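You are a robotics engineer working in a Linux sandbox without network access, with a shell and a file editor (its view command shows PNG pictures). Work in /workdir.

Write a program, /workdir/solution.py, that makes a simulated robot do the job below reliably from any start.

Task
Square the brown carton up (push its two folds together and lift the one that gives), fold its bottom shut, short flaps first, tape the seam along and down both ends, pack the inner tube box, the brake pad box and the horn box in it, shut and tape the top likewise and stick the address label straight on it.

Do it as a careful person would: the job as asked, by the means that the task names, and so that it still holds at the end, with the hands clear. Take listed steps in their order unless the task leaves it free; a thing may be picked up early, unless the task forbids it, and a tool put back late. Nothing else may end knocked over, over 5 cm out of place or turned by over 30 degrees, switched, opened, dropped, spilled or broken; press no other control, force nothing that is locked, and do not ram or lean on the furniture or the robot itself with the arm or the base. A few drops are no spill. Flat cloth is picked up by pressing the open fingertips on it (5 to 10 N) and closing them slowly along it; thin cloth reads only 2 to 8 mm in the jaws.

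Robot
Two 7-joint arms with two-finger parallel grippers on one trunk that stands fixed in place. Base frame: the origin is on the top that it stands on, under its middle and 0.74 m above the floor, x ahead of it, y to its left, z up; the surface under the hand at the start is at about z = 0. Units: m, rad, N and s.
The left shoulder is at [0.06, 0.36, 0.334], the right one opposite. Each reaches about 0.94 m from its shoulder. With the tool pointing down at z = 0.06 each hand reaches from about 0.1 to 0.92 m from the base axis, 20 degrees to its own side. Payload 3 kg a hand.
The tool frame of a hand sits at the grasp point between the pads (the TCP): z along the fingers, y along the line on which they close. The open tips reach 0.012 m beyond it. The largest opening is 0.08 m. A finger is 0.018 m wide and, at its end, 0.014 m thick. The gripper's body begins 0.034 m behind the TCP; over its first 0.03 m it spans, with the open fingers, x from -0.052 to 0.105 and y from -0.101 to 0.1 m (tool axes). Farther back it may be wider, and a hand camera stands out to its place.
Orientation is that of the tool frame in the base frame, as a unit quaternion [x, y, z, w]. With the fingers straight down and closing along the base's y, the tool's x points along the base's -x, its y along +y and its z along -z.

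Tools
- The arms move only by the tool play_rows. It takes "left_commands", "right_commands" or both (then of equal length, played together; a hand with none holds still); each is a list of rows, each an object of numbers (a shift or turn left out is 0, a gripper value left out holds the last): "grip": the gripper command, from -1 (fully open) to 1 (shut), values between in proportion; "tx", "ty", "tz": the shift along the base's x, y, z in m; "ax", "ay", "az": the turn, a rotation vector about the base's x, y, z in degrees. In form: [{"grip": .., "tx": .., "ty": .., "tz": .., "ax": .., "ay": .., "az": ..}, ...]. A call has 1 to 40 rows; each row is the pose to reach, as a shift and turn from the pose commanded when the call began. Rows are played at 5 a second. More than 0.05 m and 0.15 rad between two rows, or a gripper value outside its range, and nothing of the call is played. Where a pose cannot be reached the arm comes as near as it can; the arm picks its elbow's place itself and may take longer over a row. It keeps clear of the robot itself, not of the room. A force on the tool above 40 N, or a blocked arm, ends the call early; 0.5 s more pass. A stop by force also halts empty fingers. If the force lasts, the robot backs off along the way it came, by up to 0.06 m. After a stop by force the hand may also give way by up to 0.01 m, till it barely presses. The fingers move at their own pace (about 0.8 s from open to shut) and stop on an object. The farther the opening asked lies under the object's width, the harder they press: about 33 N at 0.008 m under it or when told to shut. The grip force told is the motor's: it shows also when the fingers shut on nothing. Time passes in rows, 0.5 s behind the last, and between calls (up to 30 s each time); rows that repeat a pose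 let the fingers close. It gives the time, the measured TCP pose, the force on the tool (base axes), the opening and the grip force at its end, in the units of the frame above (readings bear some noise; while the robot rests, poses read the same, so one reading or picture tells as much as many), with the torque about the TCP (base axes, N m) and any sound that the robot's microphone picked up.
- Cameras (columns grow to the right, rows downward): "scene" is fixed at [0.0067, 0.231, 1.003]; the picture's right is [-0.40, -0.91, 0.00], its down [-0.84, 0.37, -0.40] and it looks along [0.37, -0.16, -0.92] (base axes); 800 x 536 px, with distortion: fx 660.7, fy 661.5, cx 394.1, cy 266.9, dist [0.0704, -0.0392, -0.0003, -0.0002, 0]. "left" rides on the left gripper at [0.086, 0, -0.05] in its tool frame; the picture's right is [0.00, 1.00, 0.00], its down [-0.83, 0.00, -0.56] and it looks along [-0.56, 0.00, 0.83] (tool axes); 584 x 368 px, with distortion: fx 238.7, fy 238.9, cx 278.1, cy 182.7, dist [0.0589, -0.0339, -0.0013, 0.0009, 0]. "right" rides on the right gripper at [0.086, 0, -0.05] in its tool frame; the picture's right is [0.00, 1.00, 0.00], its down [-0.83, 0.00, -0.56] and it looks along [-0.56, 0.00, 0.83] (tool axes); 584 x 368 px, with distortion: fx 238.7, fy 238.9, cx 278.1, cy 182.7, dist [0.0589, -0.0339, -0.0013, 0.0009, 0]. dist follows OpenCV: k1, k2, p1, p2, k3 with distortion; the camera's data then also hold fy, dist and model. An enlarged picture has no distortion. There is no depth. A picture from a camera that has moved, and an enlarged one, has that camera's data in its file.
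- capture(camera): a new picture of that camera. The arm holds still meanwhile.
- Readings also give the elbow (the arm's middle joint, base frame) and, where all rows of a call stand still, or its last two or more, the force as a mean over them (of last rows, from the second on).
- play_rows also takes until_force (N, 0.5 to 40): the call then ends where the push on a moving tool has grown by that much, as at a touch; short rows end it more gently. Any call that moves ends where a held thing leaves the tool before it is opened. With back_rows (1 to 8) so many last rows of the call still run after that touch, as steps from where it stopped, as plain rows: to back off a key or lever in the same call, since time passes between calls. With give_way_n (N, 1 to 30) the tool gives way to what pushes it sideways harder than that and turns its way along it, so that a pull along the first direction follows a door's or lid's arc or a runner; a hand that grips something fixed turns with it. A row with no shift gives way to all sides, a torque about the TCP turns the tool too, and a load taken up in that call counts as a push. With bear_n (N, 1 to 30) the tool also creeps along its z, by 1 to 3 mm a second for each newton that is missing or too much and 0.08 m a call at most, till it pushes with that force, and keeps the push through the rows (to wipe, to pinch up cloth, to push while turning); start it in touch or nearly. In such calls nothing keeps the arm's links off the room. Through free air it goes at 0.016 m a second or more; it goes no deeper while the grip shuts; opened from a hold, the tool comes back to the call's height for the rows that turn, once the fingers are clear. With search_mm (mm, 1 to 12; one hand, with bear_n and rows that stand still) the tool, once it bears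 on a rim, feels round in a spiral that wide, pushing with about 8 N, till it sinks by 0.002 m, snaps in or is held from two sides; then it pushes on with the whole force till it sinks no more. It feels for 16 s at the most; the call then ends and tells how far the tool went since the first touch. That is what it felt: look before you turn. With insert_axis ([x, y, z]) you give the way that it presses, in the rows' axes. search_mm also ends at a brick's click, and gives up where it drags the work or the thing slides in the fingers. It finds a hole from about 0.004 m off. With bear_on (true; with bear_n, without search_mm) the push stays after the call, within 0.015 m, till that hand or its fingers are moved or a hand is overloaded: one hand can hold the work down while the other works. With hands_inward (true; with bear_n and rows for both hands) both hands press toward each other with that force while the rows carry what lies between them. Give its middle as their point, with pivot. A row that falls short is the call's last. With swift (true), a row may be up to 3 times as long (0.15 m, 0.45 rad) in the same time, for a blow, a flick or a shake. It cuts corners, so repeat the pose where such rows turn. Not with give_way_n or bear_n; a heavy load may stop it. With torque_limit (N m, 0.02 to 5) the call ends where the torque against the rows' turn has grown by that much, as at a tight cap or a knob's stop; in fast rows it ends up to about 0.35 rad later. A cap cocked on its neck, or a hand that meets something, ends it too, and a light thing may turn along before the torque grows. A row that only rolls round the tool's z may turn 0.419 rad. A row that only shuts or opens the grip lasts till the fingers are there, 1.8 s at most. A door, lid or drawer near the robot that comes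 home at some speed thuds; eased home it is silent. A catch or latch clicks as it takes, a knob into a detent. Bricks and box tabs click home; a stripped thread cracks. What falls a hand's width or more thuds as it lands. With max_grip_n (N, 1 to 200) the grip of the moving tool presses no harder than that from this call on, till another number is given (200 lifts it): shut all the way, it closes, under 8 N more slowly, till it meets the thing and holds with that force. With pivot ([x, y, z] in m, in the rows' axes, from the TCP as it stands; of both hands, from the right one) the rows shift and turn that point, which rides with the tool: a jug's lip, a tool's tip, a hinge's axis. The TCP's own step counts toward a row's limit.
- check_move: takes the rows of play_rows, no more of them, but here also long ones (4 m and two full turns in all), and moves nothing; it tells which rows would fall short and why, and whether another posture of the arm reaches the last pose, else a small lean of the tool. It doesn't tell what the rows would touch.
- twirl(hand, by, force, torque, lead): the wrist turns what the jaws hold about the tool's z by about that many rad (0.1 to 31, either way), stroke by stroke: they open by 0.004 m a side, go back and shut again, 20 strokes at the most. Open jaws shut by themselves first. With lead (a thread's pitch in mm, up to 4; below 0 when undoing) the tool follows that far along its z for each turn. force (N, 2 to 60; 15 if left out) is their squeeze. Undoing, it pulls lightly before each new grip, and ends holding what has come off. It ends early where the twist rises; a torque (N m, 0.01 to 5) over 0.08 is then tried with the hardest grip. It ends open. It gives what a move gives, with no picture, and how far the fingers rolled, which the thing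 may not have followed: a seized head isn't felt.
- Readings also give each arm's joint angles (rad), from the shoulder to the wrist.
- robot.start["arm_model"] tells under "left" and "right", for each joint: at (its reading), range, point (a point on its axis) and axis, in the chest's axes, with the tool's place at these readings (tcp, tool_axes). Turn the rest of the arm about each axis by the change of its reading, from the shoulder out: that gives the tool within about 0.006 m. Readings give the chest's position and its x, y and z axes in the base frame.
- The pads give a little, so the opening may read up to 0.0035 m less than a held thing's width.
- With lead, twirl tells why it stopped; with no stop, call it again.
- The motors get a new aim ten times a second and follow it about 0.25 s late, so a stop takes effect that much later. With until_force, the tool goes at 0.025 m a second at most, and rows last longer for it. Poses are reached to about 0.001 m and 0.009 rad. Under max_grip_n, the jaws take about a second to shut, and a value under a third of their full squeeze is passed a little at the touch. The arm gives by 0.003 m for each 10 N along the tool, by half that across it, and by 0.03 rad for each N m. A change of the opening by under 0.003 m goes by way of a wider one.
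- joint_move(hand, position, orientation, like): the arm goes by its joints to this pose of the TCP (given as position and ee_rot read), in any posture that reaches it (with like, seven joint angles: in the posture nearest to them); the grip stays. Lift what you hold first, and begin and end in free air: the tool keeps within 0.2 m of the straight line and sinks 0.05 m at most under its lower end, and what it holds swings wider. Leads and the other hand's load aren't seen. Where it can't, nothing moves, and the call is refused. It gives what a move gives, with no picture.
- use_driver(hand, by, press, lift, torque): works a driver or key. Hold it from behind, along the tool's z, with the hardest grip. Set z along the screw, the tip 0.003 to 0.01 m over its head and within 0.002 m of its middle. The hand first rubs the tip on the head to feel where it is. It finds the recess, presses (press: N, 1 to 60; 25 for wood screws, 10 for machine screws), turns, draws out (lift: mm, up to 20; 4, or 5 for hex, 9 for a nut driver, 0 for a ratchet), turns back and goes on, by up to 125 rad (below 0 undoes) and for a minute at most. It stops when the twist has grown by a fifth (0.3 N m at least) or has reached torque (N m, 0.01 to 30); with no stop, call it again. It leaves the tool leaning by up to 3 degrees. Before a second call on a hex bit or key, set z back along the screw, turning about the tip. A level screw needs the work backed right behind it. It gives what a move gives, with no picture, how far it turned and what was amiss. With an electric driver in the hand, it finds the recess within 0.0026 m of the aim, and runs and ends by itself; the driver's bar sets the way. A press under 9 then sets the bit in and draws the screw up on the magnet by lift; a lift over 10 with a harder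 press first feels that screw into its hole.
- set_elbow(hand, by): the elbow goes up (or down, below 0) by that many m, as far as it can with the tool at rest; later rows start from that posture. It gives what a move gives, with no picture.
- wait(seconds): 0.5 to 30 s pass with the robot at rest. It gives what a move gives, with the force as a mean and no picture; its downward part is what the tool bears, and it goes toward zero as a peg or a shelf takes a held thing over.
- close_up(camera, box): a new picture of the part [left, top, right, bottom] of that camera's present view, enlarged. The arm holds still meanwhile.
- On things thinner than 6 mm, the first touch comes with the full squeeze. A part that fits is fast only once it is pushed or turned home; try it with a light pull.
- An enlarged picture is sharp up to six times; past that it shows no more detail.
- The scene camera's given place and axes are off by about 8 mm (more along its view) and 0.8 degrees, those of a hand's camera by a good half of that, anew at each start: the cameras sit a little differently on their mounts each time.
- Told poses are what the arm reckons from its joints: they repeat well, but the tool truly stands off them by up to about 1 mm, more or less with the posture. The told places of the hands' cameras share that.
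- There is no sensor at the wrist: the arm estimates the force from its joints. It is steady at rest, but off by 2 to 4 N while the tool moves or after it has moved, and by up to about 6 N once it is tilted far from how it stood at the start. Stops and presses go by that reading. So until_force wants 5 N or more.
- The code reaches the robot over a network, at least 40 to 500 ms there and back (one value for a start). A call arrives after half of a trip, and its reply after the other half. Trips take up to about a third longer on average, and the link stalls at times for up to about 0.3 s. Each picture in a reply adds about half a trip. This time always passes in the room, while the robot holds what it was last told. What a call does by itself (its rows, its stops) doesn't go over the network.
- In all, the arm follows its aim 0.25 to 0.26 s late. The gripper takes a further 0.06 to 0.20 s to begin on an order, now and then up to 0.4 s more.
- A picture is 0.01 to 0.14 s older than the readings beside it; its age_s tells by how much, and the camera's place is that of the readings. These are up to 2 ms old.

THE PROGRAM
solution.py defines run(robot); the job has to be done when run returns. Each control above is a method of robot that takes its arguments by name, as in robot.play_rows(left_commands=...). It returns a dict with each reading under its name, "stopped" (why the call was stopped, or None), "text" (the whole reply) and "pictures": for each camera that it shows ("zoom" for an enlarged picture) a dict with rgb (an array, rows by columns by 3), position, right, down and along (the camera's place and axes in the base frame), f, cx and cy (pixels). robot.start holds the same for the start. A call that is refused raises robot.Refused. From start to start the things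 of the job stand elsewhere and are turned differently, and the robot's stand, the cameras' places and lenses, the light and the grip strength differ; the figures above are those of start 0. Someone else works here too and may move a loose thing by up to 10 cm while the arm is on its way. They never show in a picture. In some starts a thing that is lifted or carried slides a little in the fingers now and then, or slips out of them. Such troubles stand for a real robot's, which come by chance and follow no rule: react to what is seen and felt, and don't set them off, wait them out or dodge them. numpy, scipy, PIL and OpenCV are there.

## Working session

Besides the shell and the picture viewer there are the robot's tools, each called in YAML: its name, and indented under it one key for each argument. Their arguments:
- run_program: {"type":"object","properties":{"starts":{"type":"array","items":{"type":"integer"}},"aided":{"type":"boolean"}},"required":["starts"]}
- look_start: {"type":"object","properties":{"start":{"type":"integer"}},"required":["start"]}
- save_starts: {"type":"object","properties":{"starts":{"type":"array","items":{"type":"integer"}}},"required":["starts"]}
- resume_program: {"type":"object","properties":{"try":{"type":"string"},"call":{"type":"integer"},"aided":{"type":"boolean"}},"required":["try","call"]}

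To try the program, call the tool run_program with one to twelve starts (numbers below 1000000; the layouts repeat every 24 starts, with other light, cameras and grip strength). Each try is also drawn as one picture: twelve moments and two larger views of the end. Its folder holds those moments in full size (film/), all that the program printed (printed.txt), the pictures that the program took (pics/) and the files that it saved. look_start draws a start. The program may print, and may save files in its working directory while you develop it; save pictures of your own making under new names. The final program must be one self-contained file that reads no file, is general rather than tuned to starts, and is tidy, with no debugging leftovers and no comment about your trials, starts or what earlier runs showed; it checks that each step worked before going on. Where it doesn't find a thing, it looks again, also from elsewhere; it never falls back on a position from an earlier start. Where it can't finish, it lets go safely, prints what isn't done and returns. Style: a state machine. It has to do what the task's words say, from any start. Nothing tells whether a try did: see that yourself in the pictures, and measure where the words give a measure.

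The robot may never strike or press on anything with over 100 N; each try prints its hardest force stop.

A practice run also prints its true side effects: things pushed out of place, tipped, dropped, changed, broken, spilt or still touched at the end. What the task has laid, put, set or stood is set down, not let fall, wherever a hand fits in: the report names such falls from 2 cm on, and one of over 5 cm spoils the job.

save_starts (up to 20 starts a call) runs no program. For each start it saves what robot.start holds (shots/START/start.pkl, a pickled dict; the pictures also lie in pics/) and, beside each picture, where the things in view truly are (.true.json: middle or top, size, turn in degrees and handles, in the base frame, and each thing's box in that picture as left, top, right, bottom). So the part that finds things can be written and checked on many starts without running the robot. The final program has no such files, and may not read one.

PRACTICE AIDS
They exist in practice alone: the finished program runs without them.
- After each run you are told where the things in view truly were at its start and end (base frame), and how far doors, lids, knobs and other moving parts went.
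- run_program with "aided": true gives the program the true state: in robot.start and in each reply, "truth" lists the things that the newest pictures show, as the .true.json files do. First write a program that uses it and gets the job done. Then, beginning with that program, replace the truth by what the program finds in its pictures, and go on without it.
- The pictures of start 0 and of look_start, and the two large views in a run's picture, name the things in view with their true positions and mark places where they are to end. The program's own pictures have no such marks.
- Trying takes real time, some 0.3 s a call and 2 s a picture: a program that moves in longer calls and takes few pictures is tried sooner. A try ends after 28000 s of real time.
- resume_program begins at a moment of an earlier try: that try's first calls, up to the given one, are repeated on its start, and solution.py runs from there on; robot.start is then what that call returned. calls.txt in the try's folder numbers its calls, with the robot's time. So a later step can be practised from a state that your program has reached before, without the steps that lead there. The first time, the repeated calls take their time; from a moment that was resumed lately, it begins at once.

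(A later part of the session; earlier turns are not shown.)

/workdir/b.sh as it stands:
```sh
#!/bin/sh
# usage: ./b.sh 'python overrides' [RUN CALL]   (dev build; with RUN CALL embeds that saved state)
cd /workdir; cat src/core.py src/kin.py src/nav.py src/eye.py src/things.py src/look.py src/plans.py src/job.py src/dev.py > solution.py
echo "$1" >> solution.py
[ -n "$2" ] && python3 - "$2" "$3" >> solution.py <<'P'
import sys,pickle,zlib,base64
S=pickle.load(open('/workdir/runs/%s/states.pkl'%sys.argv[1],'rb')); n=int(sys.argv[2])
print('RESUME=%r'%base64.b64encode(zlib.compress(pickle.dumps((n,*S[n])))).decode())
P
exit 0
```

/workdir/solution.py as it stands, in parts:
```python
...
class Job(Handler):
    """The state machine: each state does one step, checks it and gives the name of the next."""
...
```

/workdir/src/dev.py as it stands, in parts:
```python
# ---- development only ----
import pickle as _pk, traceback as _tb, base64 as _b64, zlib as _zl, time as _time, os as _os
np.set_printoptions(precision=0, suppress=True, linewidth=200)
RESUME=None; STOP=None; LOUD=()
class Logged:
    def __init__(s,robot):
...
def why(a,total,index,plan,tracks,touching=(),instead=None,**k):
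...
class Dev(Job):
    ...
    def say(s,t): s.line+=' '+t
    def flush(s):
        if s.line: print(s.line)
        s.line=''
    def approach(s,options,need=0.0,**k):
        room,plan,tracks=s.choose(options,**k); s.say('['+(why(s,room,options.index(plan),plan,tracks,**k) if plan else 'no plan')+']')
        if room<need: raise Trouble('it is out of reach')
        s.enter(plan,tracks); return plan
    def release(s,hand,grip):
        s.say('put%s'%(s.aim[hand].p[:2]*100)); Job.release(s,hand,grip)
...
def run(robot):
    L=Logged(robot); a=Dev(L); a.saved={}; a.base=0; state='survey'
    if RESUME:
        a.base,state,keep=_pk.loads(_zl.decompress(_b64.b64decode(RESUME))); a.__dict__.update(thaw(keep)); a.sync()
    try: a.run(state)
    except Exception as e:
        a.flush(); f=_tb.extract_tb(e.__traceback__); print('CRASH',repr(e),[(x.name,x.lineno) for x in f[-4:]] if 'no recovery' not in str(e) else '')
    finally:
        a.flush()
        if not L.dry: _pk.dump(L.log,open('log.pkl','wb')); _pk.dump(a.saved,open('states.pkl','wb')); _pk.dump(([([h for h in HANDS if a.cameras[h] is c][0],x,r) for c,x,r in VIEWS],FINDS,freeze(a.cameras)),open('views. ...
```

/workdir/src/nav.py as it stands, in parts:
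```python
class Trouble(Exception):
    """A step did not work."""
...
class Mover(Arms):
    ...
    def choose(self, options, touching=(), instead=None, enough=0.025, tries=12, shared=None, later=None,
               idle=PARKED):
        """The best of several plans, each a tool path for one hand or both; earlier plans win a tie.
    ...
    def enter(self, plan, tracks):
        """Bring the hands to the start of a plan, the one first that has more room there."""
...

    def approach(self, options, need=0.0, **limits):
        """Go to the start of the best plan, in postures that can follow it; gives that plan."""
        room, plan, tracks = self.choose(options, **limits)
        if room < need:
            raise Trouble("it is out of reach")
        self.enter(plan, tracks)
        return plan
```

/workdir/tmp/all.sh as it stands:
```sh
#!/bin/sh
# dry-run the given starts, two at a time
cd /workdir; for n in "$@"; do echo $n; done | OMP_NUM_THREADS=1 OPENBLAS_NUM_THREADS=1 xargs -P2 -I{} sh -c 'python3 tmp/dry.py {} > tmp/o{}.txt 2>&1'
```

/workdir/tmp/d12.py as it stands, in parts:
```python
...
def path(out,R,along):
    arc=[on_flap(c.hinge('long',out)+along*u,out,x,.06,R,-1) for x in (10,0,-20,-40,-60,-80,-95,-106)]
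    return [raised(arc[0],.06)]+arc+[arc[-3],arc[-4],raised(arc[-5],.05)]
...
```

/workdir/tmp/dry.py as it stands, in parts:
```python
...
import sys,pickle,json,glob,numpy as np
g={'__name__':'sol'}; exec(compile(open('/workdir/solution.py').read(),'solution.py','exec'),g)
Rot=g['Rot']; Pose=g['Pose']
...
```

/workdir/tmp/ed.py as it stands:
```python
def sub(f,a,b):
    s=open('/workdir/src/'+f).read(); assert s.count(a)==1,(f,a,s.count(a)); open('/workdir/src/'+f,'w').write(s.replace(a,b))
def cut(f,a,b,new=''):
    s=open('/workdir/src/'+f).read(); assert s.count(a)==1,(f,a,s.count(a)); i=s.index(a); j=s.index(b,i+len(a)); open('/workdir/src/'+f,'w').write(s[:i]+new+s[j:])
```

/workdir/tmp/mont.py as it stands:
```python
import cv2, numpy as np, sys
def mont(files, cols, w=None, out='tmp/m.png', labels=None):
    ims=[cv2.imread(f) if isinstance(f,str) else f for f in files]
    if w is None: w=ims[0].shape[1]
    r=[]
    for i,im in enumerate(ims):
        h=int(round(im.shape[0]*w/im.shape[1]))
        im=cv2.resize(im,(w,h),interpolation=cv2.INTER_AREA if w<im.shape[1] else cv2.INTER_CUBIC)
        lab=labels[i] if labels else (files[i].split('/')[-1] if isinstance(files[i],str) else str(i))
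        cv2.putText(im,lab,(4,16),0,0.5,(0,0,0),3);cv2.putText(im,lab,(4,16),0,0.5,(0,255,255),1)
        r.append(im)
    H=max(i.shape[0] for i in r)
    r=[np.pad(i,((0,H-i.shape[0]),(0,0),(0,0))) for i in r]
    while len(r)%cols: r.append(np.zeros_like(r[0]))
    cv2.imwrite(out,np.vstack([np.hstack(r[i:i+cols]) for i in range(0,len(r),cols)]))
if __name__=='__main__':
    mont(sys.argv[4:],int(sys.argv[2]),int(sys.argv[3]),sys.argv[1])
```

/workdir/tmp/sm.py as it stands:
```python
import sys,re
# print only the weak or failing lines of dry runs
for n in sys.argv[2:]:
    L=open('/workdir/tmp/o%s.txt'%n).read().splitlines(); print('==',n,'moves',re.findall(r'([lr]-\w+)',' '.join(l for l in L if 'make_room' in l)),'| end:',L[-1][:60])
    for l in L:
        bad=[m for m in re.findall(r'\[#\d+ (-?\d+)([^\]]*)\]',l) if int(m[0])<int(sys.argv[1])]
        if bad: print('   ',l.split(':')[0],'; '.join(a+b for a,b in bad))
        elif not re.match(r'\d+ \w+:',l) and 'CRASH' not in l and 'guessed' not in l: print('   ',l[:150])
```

```bash
cd /workdir && python3 - <<'E'
import sys; sys.path.insert(0,'tmp')
from ed import *
cut('nav.py','    def approach(self, options','        return plan\n','''    def playable(self, plan, count=None):
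        """Whether the robot itself expects to get through a plan's first waypoints from where it stands."""
        count = count or max(map(len, plan.values()))
        rows = {h + "_commands": self.rows(h, (path + path[-1:] * count)[:count]) for h, path in plan.items()}
        return not any("fall short" in key for key in self.robot.check_move(**rows))

    def approach(self, options, need=0.0, **limits):
        """Go to the start of the best plan, in postures that can follow it; gives that plan."""
        for _ in range(4):
            room, plan, tracks = self.choose(options, **limits)
            if room < need:
                break
            self.enter(plan, tracks)
            if room > 0.014 or self.playable(plan, limits.get("shared")):
                return plan
            options = [option for option in options if option is not plan]
        raise Trouble("it is out of reach")
''')
sub('nav.py','''        raise Trouble("it is out of reach")
        return plan
''','''        raise Trouble("it is out of reach")
''')
cut('dev.py','    def approach(s,options','    def release(','''    def choose(s,options,*a,**k):
        r=Job.choose(s,options,*a,**k)
        if sys._getframe(1).f_code.co_name=='approach': s.say('['+(why(s,r[0],options.index(r[1]),*r[1:],**k) if r[1] else 'no plan')+']')
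        return r
    def playable(s,*a):
        r=Job.playable(s,*a); r or s.say('UNPLAYABLE '+str(s.robot.log[-1][2].get('text'))[:160]); return r
''')
sub('dev.py','import pickle as _pk,','import sys, pickle as _pk,')
sub('dev.py',"RESUME=None; STOP=None; LOUD=()\n","""RESUME=None; STOP=None; LOUD=(); QUIET=False
_print=print
def print(*a):
    if QUIET:
        with open('log.txt','a') as f: _print(*a,file=f)
    if not QUIET or not str(a[0])[0].isdigit(): _print(' '.join(map(str,a))[:110] if QUIET else ' '.join(map(str,a)))
""")
sub('dev.py',"        a.flush()\n        if not L.dry:","        a.flush(); QUIET and _print('END',a.state,L.n,a.reply.get('clock'))\n        if not L.dry:")
E
sed -i "s#open('/workdir/solution.py')#open(__import__('os').environ.get('SOL','/workdir/solution.py'))#" tmp/dry.py
./b.sh ''; cp solution.py tmp/sol_dry.py; (SOL=/workdir/tmp/sol_dry.py tmp/all.sh $(seq 0 23) >/dev/null 2>&1 &) ; sleep 100; cat tmp/o0.txt | cut -c1-200; ./b.sh 'QUIET=True;ONCE=True'
```

```text
0 survey:
14 make_room: [#50 15] l-horn put[42. 43.]
29 make_room: [#6 15] l-inne put[52. 43.]
44 make_room: [#0 12 |r joints 12@3/7 at gun roll 5] r-gun put[ 35. -43.]
60 make_room: [#0 25]
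72 square: [#3 15]
90 invert: [#7 20]
107 spread_long: [#11 21]
124 fold_short: [#2 25]
134 fold_long: [#0 25] [#0 25]
160 tape: [#0 15 |r self 24@3/7 at gun roll 5] r-gun [#0 25] [#1 25] put[ 31. -36.]
200 check_tape:
206 lay_down: [#23 20]
225 stand_up: [#0 25]
239 spread_long: [#5 8 apart 36 arms 29 |l pole 8@9/14 |r self 29@0/14]
256 spread_short: [#2 25]
272 pack: [#0 15] l-inne [#0 25] put[28.  5.]
293 pack: [#2 15] l-brak [#0 25] put[28. -0.]
318 pack: [#0 15] l-horn [#0 25] put[26. -5.]
340 fold_short: [#8 18]
351 fold_long: [#0 25] [#0 25]
373 tape: [#0 15 |r joints 22@3/7 at gun roll 5] r-gun [#0 25] [#1 25] put[ 29. -36.]
411 check_tape:
415 label: [#1 15] [#6 21]
434 press_label: [#0 25]
448 put_back:
450 finish:
```

run_program:
  starts: [12,3,0,16]
  aided: true

```text
start 12: the program ran to its end; ended at 309 s after 150 calls; force stops 1, the hardest at 40 N; side effects: pc carton right is still touched; pc carton back is still touched; pc carton left is still touched; picture: runs/056_start12/film.png
truly, at the start (base frame, m): brown carton middle [0.371, 0.019, 0.002], turned -94.0 degrees; inner tube box middle [0.284, 0.276, 0.025], turned 4.0 degrees; brown carton inside top [0.327, 0.022, 0.084], turned -94.0 degrees; brake pad box middle [0.227, 0.378, 0.015], turned -121.0 degrees; horn box middle [0.392, 0.42, 0.023], turned -157.0 degrees; address label middle [0.499, 0.243, 0.075], turned -87.0 degrees; carton leaflet middle [0.634, -0.075, 0.133], turned -89.0 degrees; brown carton front top flap middle [0.462, 0.014, 0.002], turned to 0.0 degrees (shut 90.0, open 0.0); brown carton left top flap middle [0.461, 0.049, 0.008], turned to 0.0 degrees (shut 90.0, open 0.0); brown carton back top flap middle [0.452, -0.146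, 0.011], turned to 0.0 degrees (shut 90.0, open 0.0); brown carton left wall middle [0.373, 0.054, 0.008], turned to 2.0 degrees (shut 90.0, open 0.0); brown carton back wall middle [0.361, -0.14, 0.011], turned to 178.0 degrees (shut 90.0, open 0.0); label feeder middle [0.525, 0.244, 0.038], turned -87.0 degrees; brown carton left bottom flap middle [0.286, 0.06, 0.008], turned to 0.0 degrees (shut 90.0, open 0.0); brown carton front bottom flap middle [0.28, 0.025, 0.002], turned to 0.0 degrees (shut 90.0, open 0.0); brown carton back bottom flap middle [0.27, -0.134, 0.011], turned to 0.0 degrees (shut 90.0, open 0.0)
truly, at the end (base frame, m): brown carton middle [0.372, -0.003, 0.002], turned -94.0 degrees; inner tube box middle [0.521, 0.42, 0.025], turned 90.0 degrees; brown carton inside top [0.328, 0.0, 0.084], turned -94.0 degrees; brake pad box middle [0.267, 0.499, 0.015], turned -180.0 degrees; address label middle [0.499, 0.243, 0.075], turned -87.0 degrees; brown carton left wall middle [0.377, 0.063, 0.067], turned to 50.6 degrees (shut 90.0, open 0.0); brown carton left bottom flap middle [0.29, 0.069, 0.067], turned to 0.0 degrees (shut 90.0, open 0.0); brown carton left top flap middle [0.464, 0.056, 0.067], turned to 0.0 degrees (shut 90.0, open 0.0); brown carton back wall middle [0.365, -0.104, 0.129], turned to 129.4 degrees (shut 90.0, open 0.0); brown carton right bottom flap middle [0.273, -0.163, 0.065], turned to -0.0 degrees (shut 90.0, open 0.0); brown carton back bottom flap middle [0.274, -0.097, 0.129], turned to 0.0 degrees (shut 90.0, open 0.0); brown carton back top flap middle [0.456, -0.111, 0.129], turned to 0.0 degrees (shut 90.0, open 0.0); brown carton front bottom flap middle [0.281, 0.004, 0.002], turned to 0.0 degrees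 (shut 90.0, open 0.0); brown carton front top flap middle [0.463, -0.01, 0.002], turned to 0.1 degrees (shut 90.0, open 0.0); label feeder middle [0.525, 0.244, 0.038], turned -87.0 degrees; red tape gun middle [0.338, -0.437, 0.029], turned 27.0 degrees
truly, parts that move: brown carton front top flap turns from 90 (shut) to 0 (open) degrees: 0 at the start, 0 to 0.1 on the way, 0.1 at the end; brown carton left top flap turns from 90 (shut) to 0 (open) degrees: 0 at the start, 0 to 0 on the way, 0 at the end; brown carton back top flap turns from 90 (shut) to 0 (open) degrees: 0 at the start, 0 to 0 on the way, 0 at the end; brown carton left wall turns from 90 (shut) to 0 (open) degrees: 2 at the start, 2 to 50.6 on the way, 50.6 at the end; brown carton back wall turns from 90 (shut) to 0 (open) degrees: 178 at the start, 129.4 to 178 on the way, 129.4 at the end; brown carton left bottom flap turns from 90 (shut) to 0 (open) degrees: 0 at the start, 0 to 0 on the way, 0 at the end; brown carton front bottom flap turns from 90 (shut) to 0 (open) degrees: 0 at the start, 0 to 0 on the way, 0 at the end; brown carton back bottom flap turns from 90 (shut) to 0 (open) degrees: 0 at the start, 0 to 0 on the way, 0 at the end
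make_room: stopped in row 2 (right hand): the held thing left the tool; the commanded pose is now the measured
 gun err(-1.1,-1.4,-1) m0.85 (368,-62,-5 a2 m0.85) err(2.0,-1.7,0.9,-0.9 a-0)
square: stopped in row 26 (left hand): the force on the tool passed its limit at 40 N (the readings are from a
CRASH RuntimeError('no recovery') 
END square 148 308.8

start 3: the program ran to its end; ended at 212 s after 106 calls; force stops 1, the hardest at 40 N; side effects: pc carton right is still touched; pc carton back is still touched; pc carton left is still touched; picture: runs/056_start3/film.png
truly, at the start (base frame, m): brown carton middle [0.301, 0.057, 0.002], turned -88.0 degrees; inner tube box middle [0.275, 0.291, 0.025], turned 77.0 degrees; brown carton inside top [0.256, 0.055, 0.084], turned -88.0 degrees; brake pad box middle [0.27, 0.434, 0.015], turned 58.0 degrees; horn box middle [0.419, 0.413, 0.023], turned -41.0 degrees; address label middle [0.463, 0.234, 0.075], turned -89.0 degrees; carton leaflet middle [0.609, -0.172, 0.133], turned -89.0 degrees; brown carton front top flap middle [0.392, 0.06, 0.002], turned to 0.0 degrees (shut 90.0, open 0.0); brown carton back top flap middle [0.398, -0.099, 0.011], turned to 0.0 degrees (shut 90.0, open 0.0); brown carton left top flap middle [0.387, 0.095, 0.008], turned to 0.0 degrees (shut 90.0, open 0.0); label feeder middle [0.489, 0.235, 0.038], turned -89.0 degrees; brown carton back wall middle [0.307, -0.103, 0.011], turned to 178.0 degrees (shut 90.0, open 0.0); brown carton left wall middle [0.299, 0.092, 0.008], turned to 2.0 degrees (shut 90.0, open 0.0)
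truly, at the end (base frame, m): brown carton middle [0.328, -0.06, 0.002], turned -90.0 degrees; brown carton inside top [0.283, -0.06, 0.084], turned -90.0 degrees; brown carton left wall middle [0.327, 0.003, 0.065], turned to 48.0 degrees (shut 90.0, open 0.0); brown carton left top flap middle [0.415, 0.004, 0.065], turned to 0.0 degrees (shut 90.0, open 0.0); brown carton back wall middle [0.329, -0.166, 0.125], turned to 132.0 degrees (shut 90.0, open 0.0); brown carton back top flap middle [0.42, -0.166, 0.125], turned to 0.0 degrees (shut 90.0, open 0.0); brown carton front top flap middle [0.419, -0.059, 0.002], turned to 0.1 degrees (shut 90.0, open 0.0); brown carton left bottom flap middle [0.24, 0.003, 0.065], turned to 0.0 degrees (shut 90.0, open 0.0); brown carton back bottom flap middle [0.237, -0.167, 0.125], turned to 0.0 degrees (shut 90.0, open 0.0); brown carton front bottom flap middle [0.236, -0.06, 0.002], turned to 0.1 degrees (shut 90.0, open 0.0); red tape gun middle [0.341, -0.483, 0.029], turned 15.0 degrees; label feeder middle [0.489, 0.235, 0.038], turned -89.0 degrees; carton leaflet middle [0.609, -0.172, 0.133], turned -89.0 degrees
truly, parts that move: brown carton front top flap turns from 90 (shut) to 0 (open) degrees: 0 at the start, 0 to 0.1 on the way, 0.1 at the end; brown carton back top flap turns from 90 (shut) to 0 (open) degrees: 0 at the start, 0 to 0 on the way, 0 at the end; brown carton left top flap turns from 90 (shut) to 0 (open) degrees: 0 at the start, 0 to 0 on the way, 0 at the end; brown carton back wall turns from 90 (shut) to 0 (open) degrees: 178 at the start, 132 to 178 on the way, 132 at the end; brown carton left wall turns from 90 (shut) to 0 (open) degrees: 2 at the start, 2 to 48 on the way, 48 at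 the end; brown carton right top flap turns from 90 (shut) to 0 (open) degrees: -0 at the start, -0 to -0 on the way, -0 at the end; brown carton right wall turns from 90 (shut) to 0 (open) degrees: 2 at the start, 2 to 2 on the way, 2 at the end; brown carton right bottom flap turns from 90 (shut) to 0 (open) degrees: -0 at the start, -0 to -0 on the way, -0 at the end
square: stopped in row 24 (left hand): the force on the tool passed its limit at 40 N (the readings are from a
CRASH RuntimeError('no recovery') 
END square 106 211.6

start 0: the program ran to its end; ended at 223 s after 122 calls; force stops 1, the hardest at 59 N; side effects: pc label is still touched; picture: runs/056_start0/film.png
truly, at the start (base frame, m): brown carton middle [0.3, 0.043, 0.002], turned -80.0 degrees; inner tube box middle [0.253, 0.3, 0.025], turned 164.0 degrees; brown carton inside top [0.256, 0.035, 0.084], turned -80.0 degrees; brake pad box middle [0.31, 0.409, 0.015], turned 62.0 degrees; horn box middle [0.419, 0.382, 0.023], turned -165.0 degrees; address label middle [0.425, 0.265, 0.075], turned -91.0 degrees; carton leaflet middle [0.626, -0.042, 0.133], turned -92.0 degrees; brown carton back top flap middle [0.418, -0.098, 0.011], turned to 0.0 degrees (shut 90.0, open 0.0); brown carton front top flap middle [0.39, 0.059, 0.002], turned to 0.0 degrees (shut 90.0, open 0.0); brown carton left top flap middle [0.38, 0.093, 0.008], turned to 0.0 degrees (shut 90.0, open 0.0); label feeder middle [0.451, 0.265, 0.038], turned -91.0 degrees; brown carton back wall middle [0.329, -0.114, 0.011], turned to 178.0 degrees (shut 90.0, open 0.0); brown carton left wall middle [0.294, 0.078, 0.008], turned to 2.0 degrees (shut 90.0, open 0.0)
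truly, at the end (base frame, m): brown carton middle [0.329, 0.035, 0.002], turned -90.0 degrees; inner tube box middle [0.52, 0.426, 0.025], turned 90.0 degrees; brown carton inside top [0.284, 0.035, 0.084], turned -90.0 degrees; horn box middle [0.423, 0.419, 0.023], turned -77.0 degrees; address label middle [0.425, 0.272, 0.075], turned -94.0 degrees; brown carton left wall middle [0.328, 0.07, 0.008], turned to 2.0 degrees (shut 90.0, open 0.0); brown carton left top flap middle [0.416, 0.071, 0.008], turned to 0.0 degrees (shut 90.0, open 0.0); label feeder middle [0.451, 0.271, 0.038], turned -94.0 degrees; red tape gun middle [0.346, -0.402, 0.029], turned -1.0 degrees; brown carton back wall middle [0.329, -0.125, 0.011], turned to 178.0 degrees (shut 90.0, open 0.0); brown carton back top flap middle [0.421, -0.124, 0.011], turned to 0.0 degrees (shut 90.0, open 0.0); brown carton front top flap middle [0.42, 0.035, 0.002], turned to 0.1 degrees (shut 90.0, open 0.0); brown carton left bottom flap middle [0.241, 0.07, 0.008], turned to 0.0 degrees (shut 90.0, open 0.0); brown carton back bottom flap middle [0.238, -0.125, 0.011], turned to 0.0 degrees (shut 90.0, open 0.0); brown carton front bottom flap middle [0.237, 0.035, 0.002], turned to 0.1 degrees (shut 90.0, open 0.0); carton leaflet middle [0.626, -0.042, 0.133], turned -92.0 degrees
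truly, parts that move: brown carton back top flap turns from 90 (shut) to 0 (open) degrees: 0 at the start, 0 to 0 on the way, 0 at the end; brown carton front top flap turns from 90 (shut) to 0 (open) degrees: 0 at the start, 0 to 0.1 on the way, 0.1 at the end; brown carton left top flap turns from 90 (shut) to 0 (open) degrees: 0 at the start, 0 to 0 on the way, 0 at the end; brown carton back wall turns from 90 (shut) to 0 (open) degrees: 178 at the start, 178 to 178 on the way, 178 at the end; brown carton left wall turns from 90 (shut) to 0 (open) degrees: 2 at the start, 2 to 2 on the way, 2 at the end; brown carton right wall turns from 90 (shut) to 0 (open) degrees: 2 at the start, 2 to 2 on the way, 2 at the end; brown carton right top flap turns from 90 (shut) to 0 (open) degrees: -0 at the start, -0 to -0 on the way, 0 at the end; brown carton back bottom flap turns from 90 (shut) to 0 (open) degrees: 0 at the start, 0 to 0 on the way, 0 at the end
square: stopped in row 3 (left hand): the force on the tool passed its limit at 59 N (the readings are from af
CRASH RuntimeError('no recovery') 
END square 122 222.6

start 16: the program ran to its end; ended at 1206 s after 577 calls; force stops 0; side effects: pc carton front top is still touched; picture: runs/056_start16/film.png
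truly, at the start (base frame, m): brown carton middle [0.369, 0.028, 0.002], turned -95.0 degrees; inner tube box middle [0.281, 0.234, 0.025], turned -55.0 degrees; brown carton inside top [0.325, 0.032, 0.084], turned -95.0 degrees; brake pad box middle [0.275, 0.364, 0.015], turned 159.0 degrees; horn box middle [0.418, 0.419, 0.023], turned 179.0 degrees; address label middle [0.469, 0.235, 0.075], turned -88.0 degrees; carton leaflet middle [0.626, -0.063, 0.133], turned -86.0 degrees; brown carton left top flap middle [0.459, 0.055, 0.008], turned to 0.0 degrees (shut 90.0, open 0.0); brown carton front top flap middle [0.46, 0.019, 0.002], turned to 0.0 degrees (shut 90.0, open 0.0); brown carton left wall middle [0.372, 0.063, 0.008], turned to 2.0 degrees (shut 90.0, open 0.0); label feeder middle [0.495, 0.236, 0.038], turned -88.0 degrees; brown carton back top flap middle [0.446, -0.14, 0.011], turned to 0.0 degrees (shut 90.0, open 0.0); brown carton left bottom flap middle [0.285, 0.07, 0.008], turned to 0.0 degrees (shut 90.0, open 0.0); brown carton back wall middle [0.355, -0.132, 0.011], turned to 178.0 degrees (shut 90.0, open 0.0); brown carton front bottom flap middle [0.278, 0.036, 0.002], turned to 0.0 degrees (shut 90.0, open 0.0); brown carton back bottom flap middle [0.264, -0.123, 0.011], turned to 0.0 degrees (shut 90.0, open 0.0)
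truly, at the end (base frame, m): brown carton middle [0.337, 0.006, 0.052], turned -89.0 degrees; inner tube box middle [0.26, 0.074, 0.032], turned -179.0 degrees; brown carton inside top [0.255, 0.004, 0.008], turned -89.0 degrees; brake pad box middle [0.26, -0.005, 0.019], turned 2.0 degrees; horn box middle [0.248, -0.066, 0.03], turned -179.0 degrees; address label middle [0.469, 0.235, 0.075], turned -88.0 degrees; brown carton right top flap middle [0.255, -0.076, 0.1], turned to 89.1 degrees (shut 90.0, open 0.0); brown carton right wall middle [0.258, -0.116, 0.052], turned to 87.6 degrees (shut 90.0, open 0.0); brown carton front top flap middle [0.296, 0.005, 0.107], turned to 84.1 degrees (shut 90.0, open 0.0); brown carton right bottom flap middle [0.255, -0.076, 0.005], turned to 89.7 degrees (shut 90.0, open 0.0); brown carton back wall middle [0.173, -0.005, 0.052], turned to 92.4 degrees (shut 90.0, open 0.0); brown carton back top flap middle [0.139, -0.006, 0.125], turned to -58.1 degrees (shut 90.0, open 0.0); brown carton back bottom flap middle [0.214, -0.004, 0.002], turned to 90.0 degrees (shut 90.0, open 0.0); brown carton front bottom flap middle [0.296, 0.005, 0.002], turned to 90.0 degrees (shut 90.0, open 0.0); brown carton left top flap middle [0.255, 0.077, 0.099], turned to 89.6 degrees (shut 90.0, open 0.0); brown carton left bottom flap middle [0.255, 0.077, 0.005], turned to 89.7 degrees (shut 90.0, open 0.0)
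truly, parts that move: brown carton left top flap turns from 90 (shut) to 0 (open) degrees: 0 at the start, -115.8 to 110.9 on the way, 89.6 at the end; brown carton front top flap turns from 90 (shut) to 0 (open) degrees: 0 at the start, -102 to 90.3 on the way, 84.1 at the end; brown carton left wall turns from 90 (shut) to 0 (open) degrees: 2 at the start, 2 to 134.1 on the way, 87.6 at the end; brown carton back top flap turns from 90 (shut) to 0 (open) degrees: 0 at the start, -101.8 to 4.3 on the way, -58.1 at the end; brown carton left bottom flap turns from 90 (shut) to 0 (open) degrees: 0 at the start, 0 to 122.8 on the way, 89.7 at the end; brown carton back wall turns from 90 (shut) to 0 (open) degrees: 178 at the start, 45.9 to 178 on the way, 92.4 at the end; brown carton front bottom flap turns from 90 (shut) to 0 (open) degrees: 0 at the start, -103.7 to 90.3 on the way, 90 at the end; brown carton back bottom flap turns from 90 (shut) to 0 (open) degrees: 0 at the start, -103.2 to 90.3 on the way, 90 at the end
fold_long: the long flaps did not close
CRASH RuntimeError('no recovery') 
END fold_long 574 1205.8
```

```bash
cd /workdir && for n in 12 3 0 16; do echo "== $n"; cut -c1-230 runs/056_start$n/log.txt; done; python3 tmp/sm.py 12 $(seq 0 23) 2>&1 | cut -c1-220
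```

```text
== 12
0 survey: ends[-64.  56.]
30 make_room: brake err(0.7,1.2,-1) m0.82 [#7 15] l-brak w45.8 put[27. 50.]
55 make_room: inner err(4.5,1.1,-1) m0.90 [#3 15] l-inne w50.9 put[52. 43.]
73 make_room: gun err(-2.1,-0.6,-1) m0.90 [#0 15 |r joints 15@0/7 at gun roll 5] r-gun w21.9 hw21.5(x2.2 z0.4 a0.0)
make_room: stopped in row 2 (right hand): the held thing left the tool; the commanded pose is now the measured one
 gun err(-1.1,-1.4,-1) m0.85 (368,-62,-5 a2 m0.85) err(2.0,-1.7,0.9,-0.9 a-0)
114 make_room: gun err(-1.7,-0.9,-1) m0.90 [#0 15 |r joints 17@0/7 at gun roll 5] r-gun w22.0 hw21.4(x2.2 z0.4 a-0.1) put[ 30. -47.]
137 make_room:
137 square: [#0 15]
square: stopped in row 26 (left hand): the force on the tool passed its limit at 40 N (the readings are from after the stop); the commanded pose is now the measured one
CRASH RuntimeError('no recovery') 
== 3
0 survey: ends[-63.  55.]
30 make_room: inner err(-3.3,0.5,-0) m0.60 [#1 15] r-inne w50.8 put[32. 30.]
50 make_room: gun err(-1.9,-0.9,0) m0.85 [#0 5 |r joints 5@3/7 at gun roll 5] r-gun w22.0 hw20.3(x1.6 z0.2 a0.0) put[ 30. -51.]
76 make_room: [#0 25] (329,-120,0 a2 m0.85) err(-0.4,-3.0,1.6,-0.0 a-0)
94 square: [#2 15]
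square: stopped in row 24 (left hand): the force on the tool passed its limit at 40 N (the readings are from after the stop); the commanded pose is now the measured one
CRASH RuntimeError('no recovery') 
== 0
0 survey: ends[-64.  56.]
30 make_room: horn  err(1.1,1.3,-0) m0.55 [#51 15] l-horn w61.7 put[42. 43.]
50 make_room: inner err(-0.2,-1.6,0) m0.78 [#6 15] l-inne w51.0 put[52. 43.]
70 make_room: gun err(-1.3,-1.8,0) m0.91 [#0 10 |r joints 10@3/7 at gun roll 5] r-gun w21.8 hw20.7(x1.4 z0.1 a-0.1) put[ 30. -42.]
94 make_room: [#0 25] (329,-45,0 a2 m0.96) err(0.3,0.1,0.2,0.0 a-0)
112 square: [#0 15]
square: stopped in row 3 (left hand): the force on the tool passed its limit at 59 N (the readings are from after the stop); the commanded pose is now the measured one
CRASH RuntimeError('no recovery') 
== 16
0 survey: ends[-64.  56.]
30 make_room: inner err(0.1,1.6,-0) m0.63 [#2 15] l-inne w50.8 put[27. 50.]
50 make_room: gun err(-2.0,-0.5,1) m0.90 [#0 7 |r joints 7@3/7 at gun roll 5] r-gun w22.0 hw20.8(x2.4 z0.2 a-0.1) put[ 35. -45.]
74 make_room: [#0 25] (332,-120,-0 a2 m0.96) err(-0.1,-0.9,0.4,0.0 a0)
92 square: [#0 15] (331,-39,1 a89 m0.93) err(-0.0,-0.4,0.4,-0.0 a-0)
117 invert: [#10 18] (276,1,1 a87 m0.88) err(1.2,-0.2,0.8,-0.1 a0) fl[0 1 0 0]/[-0 0 0 0]
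142 spread_long: [#1 18] (268,1,0 a87 m0.93) err(-0.8,-0.1,0.8,-0.2 a0) fl[ 0 -60 0 -60]/[ -0 -60 0 -60]
168 fold_short: [#2 25] (267,1,0 a88 m0.82) err(-0.8,-0.4,0.8,-0.1 a0) fl[ 67 -61 76 -60]/[ 72 -60 72 -60]
186 fold_long: [#0 25] [#0 25] (269,0,4 a88 m0.86) err(-0.3,-0.8,1.2,-0.2 a0) fl[90 90 88 90]/[90 90 90 90]
217 tape: gun err(-2.3,0.1,-0) m0.91 [#0 15 |r self 33@3/7 at gun roll 5] r-gun w22.0 hw20.8(x2.2 z0.2 a-0.2) [#0 25] hw20.7(x2.2 z0.2 a-0.3) [#1 25] put[ 32. -34.]
263 check_tape: (268,2,4 a88 m0.86) err(-0.1,-0.6,0.8,0.0 a0) fl[89 86 88 88]/[90 90 90 90]
280 lay_down: [#1 25] (275,-0,0 a88 m0.87) err(0.4,-0.1,0.8,-0.1 a0) fl[90 89 91 89]/[90 90 90 90] [#22 17] (310,-0,0 a88 m0.93) err(-0.4,-0.5,0.3,-0.1 a-0)
324 stand_up: [#0 25] (274,1,0 a87 m0.91) err(0.5,-0.2,2.6,-0.0 a-0) fl[1 2 3 3]/[-0 0 0 1]
344 spread_long: [#5 8 apart 26 arms 20 |l pole 8@9/14 |r self 29@0/14] (269,1,-0 a88 m0.92) err(-0.7,-0.5,2.6,-0.0 a-0) fl[ 0 -64 2 -59]/[ -0 -59 0 -59]
369 spread_short: [#2 22] (275,3,-1 a88 m0.89) err(0.3,-1.0,2.6,0.1 a-0) fl[-66 -60 -67 -57]/[-67 -59 -68 -59]
391 pack: inner err(-0.8,0.6,0) m0.75 [#2 15] l-inne w50.8 [#0 25] put[28.  5.] (275,3,-1 a87 m0.90) err(0.2,-0.7,2.6,-0.0 a-0) fl[-66 -61 -67 -57]/[-67 -59 -68 -59]
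428 pack: brake err(0.2,0.5,0) m0.82 [#1 15] r-brak w45.4 [#0 25] put[28. -0.] (275,3,-1 a88 m0.90) err(0.2,-0.7,2.6,-0.0 a-0) fl[-65 -60 -68 -57]/[-67 -59 -68 -59]
465 pack: horn  err(0.4,1.0,0) m0.61 [#0 15] l-horn w54.7 [#0 25] put[27. -5.] (275,3,-1 a87 m0.89) err(0.2,-0.8,2.6,-0.0 a-0) fl[-65 -61 -68 -57]/[-67 -59 -68 -59]
500 fold_short: [#8 20] (274,3,-1 a87 m0.91) err(-1.1,-0.5,2.6,-0.2 a-0) fl[ 63 -64 64 -61]/[ 64 -59 63 -59]
521 fold_long: [#3 6 apart 215 arms 155 |l joints 6@8/9 |r joints 6@8/9] (251,-1,0 a88 m0.93) err(-1.3,-0.6,2.7,-0.3 a-0) fl[ 65 -64 69 -61]/[ 64 -59 63 -59] [#0 25] [#4 23] (256,-1,1 a87 m0.90) err(1.0,-1.7,2.6,-0.2 a-0) fl[ 90 -
fold_long: the long flaps did not close
CRASH RuntimeError('no recovery') 
== 0 moves ['l-horn', 'l-inne', 'r-gun'] | end: 450 finish:
    239 spread_long 8 apart 36 arms 29 |l pole 8@9/14 |r self 29@0/14
== 1 moves ['l-brak', 'l-inne', 'l-gun', 'r-gun'] | end: 478 finish:
    267 spread_long 8 apart 36 arms 29 |l pole 8@9/14 |r self 29@0/14
== 2 moves ['l-horn', 'r-inne', 'r-gun'] | end: 454 finish:
    242 spread_long 8 apart 36 arms 29 |l pole 8@9/14 |r self 29@0/14
== 3 moves ['r-inne', 'r-gun'] | end: 457 finish:
    28 make_room 6 |r joints 6@3/7 at gun roll 5
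    244 spread_long 8 apart 36 arms 29 |l pole 8@9/14 |r self 29@0/14
    300 pack 9 |l joints 9@2/5
== 4 moves ['l-horn', 'l-inne'] | end: 450 finish:
    224 spread_long 8 apart 36 arms 29 |l pole 8@9/14 |r self 29@0/14
== 5 moves ['l-inne', 'r-brak', 'l-gun', 'r-gun', 'r-brak'] | end: 545 finish:
    280 spread_long 8 apart 36 arms 29 |l pole 8@9/14 |r self 29@0/14 at leaflet 5
    340 pack 10 |r wall 63@0/5 at gun head 3
    400 fold_long 11 |l pole 11@2/18
    483 label 10 apart 16 arms 17 |l joints 10@0/18 |r joints 18@14/18
    514 put_back 4 apart 244 arms 279 |l self 29@0/9 at feeder 1 |r joints 23@0/9
== 6 moves ['l-horn', 'l-inne', 'r-gun'] | end: 445 finish:
    43 make_room 11 |r joints 20@3/7 at carton 4
    91 invert 9 apart 185 arms 133 |l self 59@21/24 at feeder 4 |r joints 9@2/24
    239 spread_long 8 apart 36 arms 29 |l pole 8@9/14 |r self 29@0/14
== 7 moves ['l-brak', 'l-horn', 'l-inne'] | end: 450 finish:
    229 spread_long 8 apart 36 arms 29 |l pole 8@9/14 |r self 29@0/14
== 8 moves ['l-brak', 'r-horn', 'r-gun'] | end: 449 finish:
    237 spread_long 8 apart 36 arms 29 |l pole 8@9/14 |r self 29@0/14
== 9 moves ['l-brak', 'l-inne'] | end: 446 finish:
    235 spread_long 8 apart 36 arms 29 |l pole 8@9/14 |r self 29@0/14
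== 10 moves ['l-horn', 'r-gun'] | end: 425 finish:
    217 spread_long 8 apart 36 arms 29 |l pole 8@9/14 |r self 29@0/14
== 11 moves ['r-inne', 'l-gun', 'r-gun'] | end: 522 finish:
    100 invert 11 apart 202 arms 138 |l joints 13@1/24 |r leaflet 11@20/24
    218 lay_down 6 apart 202 arms 145 |l joints 12@22/24 |r leaflet 6@3/24
    265 spread_long 8 apart 36 arms 29 |l pole 8@9/14 |r self 29@0/14
    381 fold_long 11 |l pole 11@2/18
    418 tape 9 |r leaflet 9@29/37
    462 label 10 apart 13 arms 27 |l pole 12@10/18 |r joints 10@0/18
Traceback (most recent call last):
  File "/workdir/tmp/sm.py", line 4, in <module>
    L=open('/workdir/tmp/o%s.txt'%n).read().splitlines(); print('==',n,'moves',re.findall(r'([lr]-\w+)',' '.join(l for l in L if 'make_room' in l)),'| end:',L[-1][:60])
                                                                                                                                                             ~^^^^
IndexError: list index out of range
```

```bash
cd /workdir && python3 tmp/lr.py 056_start12 0 143 150 left,right | cut -c1-250; python3 tmp/lr.py 056_start3 0 101 106 left,right | cut -c1-250;  python3 tmp/lr.py 056_start0 0 119 122 left,right | cut -c1-250; python3 tmp/lr.py 056_start16 0 103 110 left,right | cut -c1-250; python3 tmp/mont.py tmp/m.png 2 700 $(for n in 12 3 0 16; do ls runs/056_start$n/film/*.png | tail -1; done)
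```

```text
143 wait l[382 152 114] z[ -1 -14 -99] F[-1 -0 1] w0.0 r[ 348 -277 119] z[ 1 14 -99] F[-1 1 1] w0.0 C[366 -60 6] -3.5 [nan nan 0 0]
145 play_ l[382 153 34] z[ -1 -14 -99] F[-1 0 0] w0.0 r[ 348 -276 39] z[ 1 14 -99] F[-1 0 0] w0.0 C[366 -60 6] -3.5 [nan 0 0 0]
146 play_ l[382 153 14] z[ -1 -14 -99] F[-2 -1 0] w0.0 r[ 349 -277 20] z[ 1 14 -99] F[0 1 1] w0.0 C[366 -60 6] -3.5 [nan 0 0 0]
147 play_ l[381 142 14] z[ -1 -13 -99] F[ 1 13 2] w0.0 r[ 348 -266 20] z[ 1 13 -99] F[ -2 -14 -1] w0.0 C[366 -62 6] -3.8 [nan 0 0 0]
148 play_ l[380 125 14] z[ -2 -27 -96] F[0 1 1] w1.5 r[ 352 -228 139] z[ 1 14 -99] F[-1 -2 0] w0.0 C[368 -54 66] -4.3 [nan 0 0 0] stopped in row 26 (left hand): the force on the tool passed its limit at 40 N (t
101 wait l[364 96 114] z[ 0 -14 -99] F[ 2 -0 2] w0.0 r[ 367 -335 119] z[ -0 14 -99] F[-2 -0 -0] w0.0 C[ 329 -117 6] 0.3 [nan 0 0 0]
103 play_ l[363 96 34] z[ 0 -14 -99] F[-0 -1 -1] w0.0 r[ 366 -336 39] z[ -0 14 -99] F[-0 -2 0] w0.0 C[ 329 -117 6] 0.3 [nan 0 0 0]
104 play_ l[364 96 14] z[ 0 -14 -99] F[ 2 -0 1] w0.0 r[ 366 -336 19] z[ -0 14 -99] F[-1 -1 1] w0.0 C[ 329 -117 6] 0.3 [nan 0 0 0]
105 play_ l[364 86 14] z[ 0 -13 -99] F[ 0 19 5] w0.0 r[ 366 -325 20] z[ -0 12 -99] F[ -1 -20 0] w0.0 C[ 329 -120 7] 0.1 [nan 0 0 0]
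106 play_ l[363 70 13] z[ 0 -23 -97] F[-0 2 -0] w0.0 r[ 366 -291 135] z[ -0 14 -99] F[-1 -3 1] w0.0 C[ 328 -113 64] 0.5 [nan 0 0 0] stopped in row 24 (left hand): the force on the tool passed its limit at 40 N (t
119 wait l[364 171 114] z[ 1 -14 -99] F[-2 -1 -0] w0.0 r[ 366 -260 119] z[ -0 14 -99] F[ 0 -1 -1] w0.0 C[329 -45 6] 0.2 [nan 0 0 0]
121 play_ l[364 172 34] z[ 1 -11 -99] F[-1 -2 16] w0.0 r[ 366 -261 39] z[ -0 14 -99] F[-1 -0 -1] w0.0 C[329 -45 6] 0.2 [nan 0 0 0]
122 play_ l[361 179 27] z[ 5 -3 -100] F[-2 8 15] w0.0 r[ 366 -260 29] z[ -0 14 -99] F[ 1 -1 -1] w0.0 C[329 -45 6] 0.2 [nan 0 0 0] stopped in row 3 (left hand): the force on the tool passed its limit at 59 N (th
103 play_ l[367 85 14] z[ -0 -13 -99] F[ 1 16 3] w0.0 r[ 363 -325 20] z[ -0 12 -99] F[ 1 -17 -4] w0.0 C[ 332 -120 7] -0.5 [nan 0 0 0]
104 play_ l[366 89 21] z[ -0 -53 -85] F[-3 1 -1] w0.0 r[ 365 -187 173] z[ -0 14 -99] F[-0 -3 2] w0.0 C[333 -51 90] -0.3 [nan 0 0 0]
105 play_ l[366 101 21] z[ -0 -53 -85] F[-0 3 -1] w0.0 r[ 365 -139 171] z[ -0 14 -99] F[ 0 -2 -0] w0.0 C[333 -34 88] -0.1 [nan 0 0 0]
106 play_ l[367 232 162] z[ -0 -53 -85] F[ 0 -0 -0] w0.0 r[ 365 -138 171] z[ -0 14 -99] F[ 1 -0 1] w0.0 C[332 -33 81] -0.1 [nan 0 0 0]
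107 play_ l[367 232 161] z[ -0 -53 -85] F[-0 0 0] w0.0 r[366 -56 132] z[ -0 14 -99] F[-0 0 2] w0.0 C[332 14 61] 0.3 [nan 0 0 0]
108 wait l[367 232 161] z[ -0 -53 -85] F[-1 -0 0] w0.0 r[366 -56 132] z[ -0 14 -99] F[ 0 -1 1] w0.0 C[332 14 61] 0.4 [nan 0 0 0]
109 play_ l[367 232 161] z[ -0 -53 -85] F[-2 1 -0] w0.0 r[ 364 -237 219] z[ -0 14 -99] F[-1 2 -3] w0.0 C[331 -39 84] 0.6 [nan 0 0 0]
110 joint l[378 38 402] z[ -2 -3 -100] F[-0 0 1] w0.0 r[ 364 -237 219] z[ -0 14 -99] F[-0 1 -1] w0.0 C[331 -39 84] 0.6 [nan 0 0 0]
```

View /workdir/tmp/m.png

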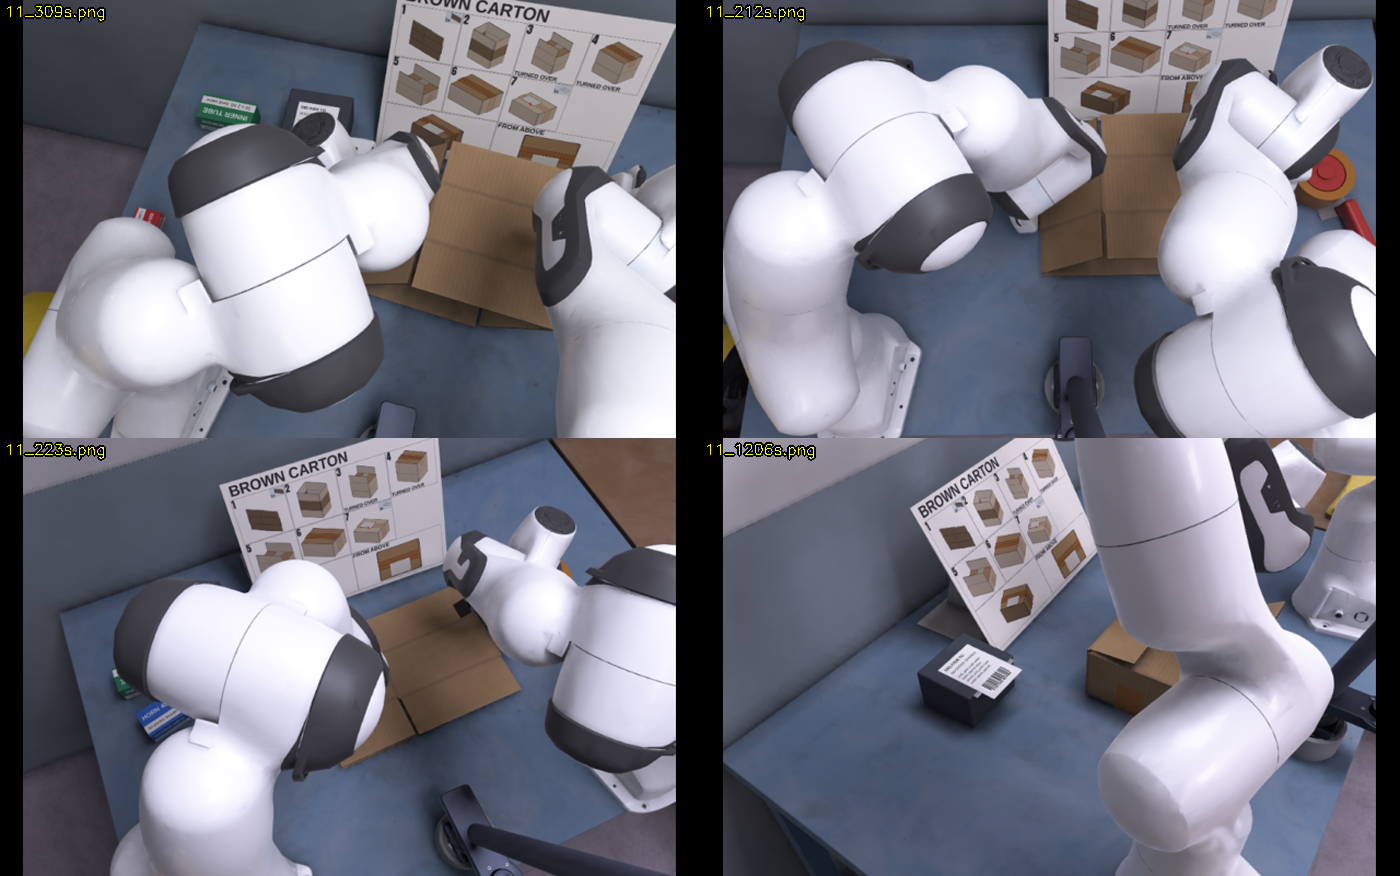

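```bash
cd /workdir && grep "^521" runs/056_start16/log.txt | cut -c200-400; python3 tmp/lr.py 056_start16 0 548 566 left,right | cut -c1-250; python3 tmp/lr.py 056_start16 0 200 208 left,right | cut -c1-250
```

```text
1.0,-1.7,2.6,-0.2 a-0) fl[ 90 -61 89 86]/[ 89 -58 90 84]
548 joint l[215 19 544] z[ 50 -40 -77] F[-1 4 -0] w0.0 r[440 63 184] z[-16 -8 -98] F[ 2 -1 -2] w0.0 C[252 0 52] 0.4 [ 64 nan 63 -59]
549 joint l[196 -1 203] z[ 17 0 -98] F[-0 -0 2] w0.0 r[440 63 184] z[-16 -8 -98] F[ 2 -1 -2] w0.0 C[252 -0 52] 0.4 [ 64 -59 63 -59]
550 play_ l[196 -1 203] z[ 17 0 -98] F[0 0 1] w79.9 r[440 63 184] z[-16 -8 -98] F[ 2 -1 -2] w0.0 C[252 -0 52] 0.4 [ 64 -59 63 -59]
551 wait l[196 -1 203] z[ 17 0 -98] F[-0 0 0] w79.9 r[440 63 184] z[-16 -8 -98] F[ 2 -1 -2] w0.0 C[252 -0 52] 0.4 [ 64 -59 63 -59]
553 wait l[196 -1 203] z[ 17 0 -98] F[-0 0 0] w79.9 r[440 63 184] z[-16 -8 -98] F[ 2 -1 -2] w0.0 C[252 -0 52] 0.4 [ 64 -59 63 -59]
555 play_ l[195 -1 104] z[ 17 0 -99] F[-2 0 7] w79.9 r[440 63 184] z[-16 -8 -98] F[ 2 -1 -2] w0.0 C[252 -0 52] 0.4 [ 99 -60 100 -59]
556 play_ l[195 -1 104] z[ 17 0 -99] F[0 0 6] w79.9 r[367 60 178] z[-23 -11 -97] F[ 4 -3 -2] w0.0 C[252 -0 52] 0.4 [ 99 -60 100 -13]
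557 play_ l[196 -1 122] z[ 17 0 -98] F[1 1 1] w79.9 r[287 64 119] z[-70 -33 -64] F[ 4 -6 19] w0.0 C[252 0 52] 0.4 [ 90 -59 90 90]
558 play_ l[195 -1 213] z[ 17 0 -98] F[-2 1 -1] w79.9 r[287 64 119] z[-70 -33 -64] F[ 4 -6 19] w0.0 C[252 0 52] 0.4 [ 90 -59 90 90]
559 joint l[ 236 -182 392] z[ 49 -51 -71] F[-2 1 0] w79.9 r[287 64 119] z[-70 -33 -64] F[ 4 -5 19] w0.0 C[252 0 52] 0.4 [ 90 -59 90 90]
560 joint l[ 195 -126 200] z[ -4 -28 -96] F[-1 -0 -0] w79.9 r[287 64 119] z[-70 -33 -64] F[ 4 -6 19] w0.0 C[252 0 52] 0.4 [ 90 -59 90 90]
561 joint l[ 82 -65 178] z[-22 -13 -97] F[ 1 -3 2] w79.9 r[287 64 119] z[-70 -33 -64] F[ 4 -6 19] w0.0 C[252 0 52] 0.4 [ 90 -59 90 90]
562 play_ l[ 82 -65 178] z[-22 -13 -97] F[-0 -1 1] w0.0 r[287 64 119] z[-70 -33 -64] F[ 4 -5 19] w0.0 C[252 0 52] 0.4 [ 90 -59 90 90]
563 play_ l[ 79 -67 120] z[-22 -13 -97] F[-11 -9 8] w0.0 r[289 65 119] z[-70 -32 -64] F[ 7 -2 17] w0.0 C[255 1 52] 1.3 [ 90 -72 90 90]
564 play_ l[192 -77 172] z[ 15 9 -98] F[-0 3 1] w0.0 r[289 65 119] z[-70 -32 -64] F[ 6 -3 17] w0.0 C[254 1 52] 1.5 [ 90 -58 90 90]
565 play_ l[218 -78 124] z[ 36 21 -91] F[-1 2 -1] w0.0 r[289 65 119] z[-70 -32 -64] F[ 6 -3 17] w0.0 C[254 1 52] 1.6 [ 90 -58 90 90]
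566 play_ l[251 -78 125] z[ 36 21 -91] F[ 0 1 -1] w79.9 r[288 65 119] z[-70 -32 -64] F[ 6 -3 17] w0.0 C[254 1 52] 1.6 [ 90 -58 90 90]
200 play_ l[212 1 291] z[ 18 -0 -98] F[1 1 0] w79.9 r[304 66 198] z[-69 -33 -64] F[ 2 -6 26] w0.0 C[264 2 131] 2.6 [ 90 90 90 -58]
201 joint l[ 250 -147 292] z[ 33 -1 -95] F[1 1 0] w79.9 r[304 66 198] z[-69 -33 -64] F[ 2 -6 25] w0.0 C[264 2 131] 2.5 [ 90 90 90 -58]
202 joint l[ 131 -152 309] z[-28 -37 -89] F[-0 -1 0] w79.9 r[304 66 198] z[-69 -33 -64] F[ 1 -7 25] w0.0 C[264 2 131] 2.5 [ 90 90 90 -58]
203 joint l[ 97 -39 260] z[-22 -14 -97] F[-1 -1 1] w79.9 r[304 66 198] z[-69 -33 -64] F[ 1 -8 25] w0.0 C[264 2 131] 2.5 [ 90 90 90 -58]
204 play_ l[ 97 -40 259] z[-22 -13 -97] F[-1 0 1] w0.0 r[304 66 198] z[-69 -33 -64] F[ 1 -7 25] w0.0 C[264 2 131] 2.5 [ 90 90 90 -58]
205 play_ l[ 94 -40 202] z[-22 -13 -97] F[-9 -6 6] w0.0 r[308 66 198] z[-69 -33 -64] F[ 6 -5 22] w0.0 C[269 2 131] 2.7 [ 90 90 90 -70]
206 play_ l[202 -55 252] z[ 20 12 -97] F[-2 1 3] w0.0 r[305 66 198] z[-69 -33 -64] F[ 2 -6 25] w0.0 C[269 1 131] 3.7 [90 90 90 26]
207 play_ l[233 -57 204] z[ 50 29 -82] F[0 4 5] w0.0 r[304 66 198] z[-69 -33 -64] F[ 2 -5 26] w0.0 C[268 1 131] 3.6 [90 90 90 84]
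208 play_ l[265 -57 203] z[ 49 29 -82] F[-3 1 2] w79.9 r[305 66 198] z[-69 -33 -64] F[ 3 -5 25] w0.0 C[269 2 131] 3.7 [90 90 90 85]
```

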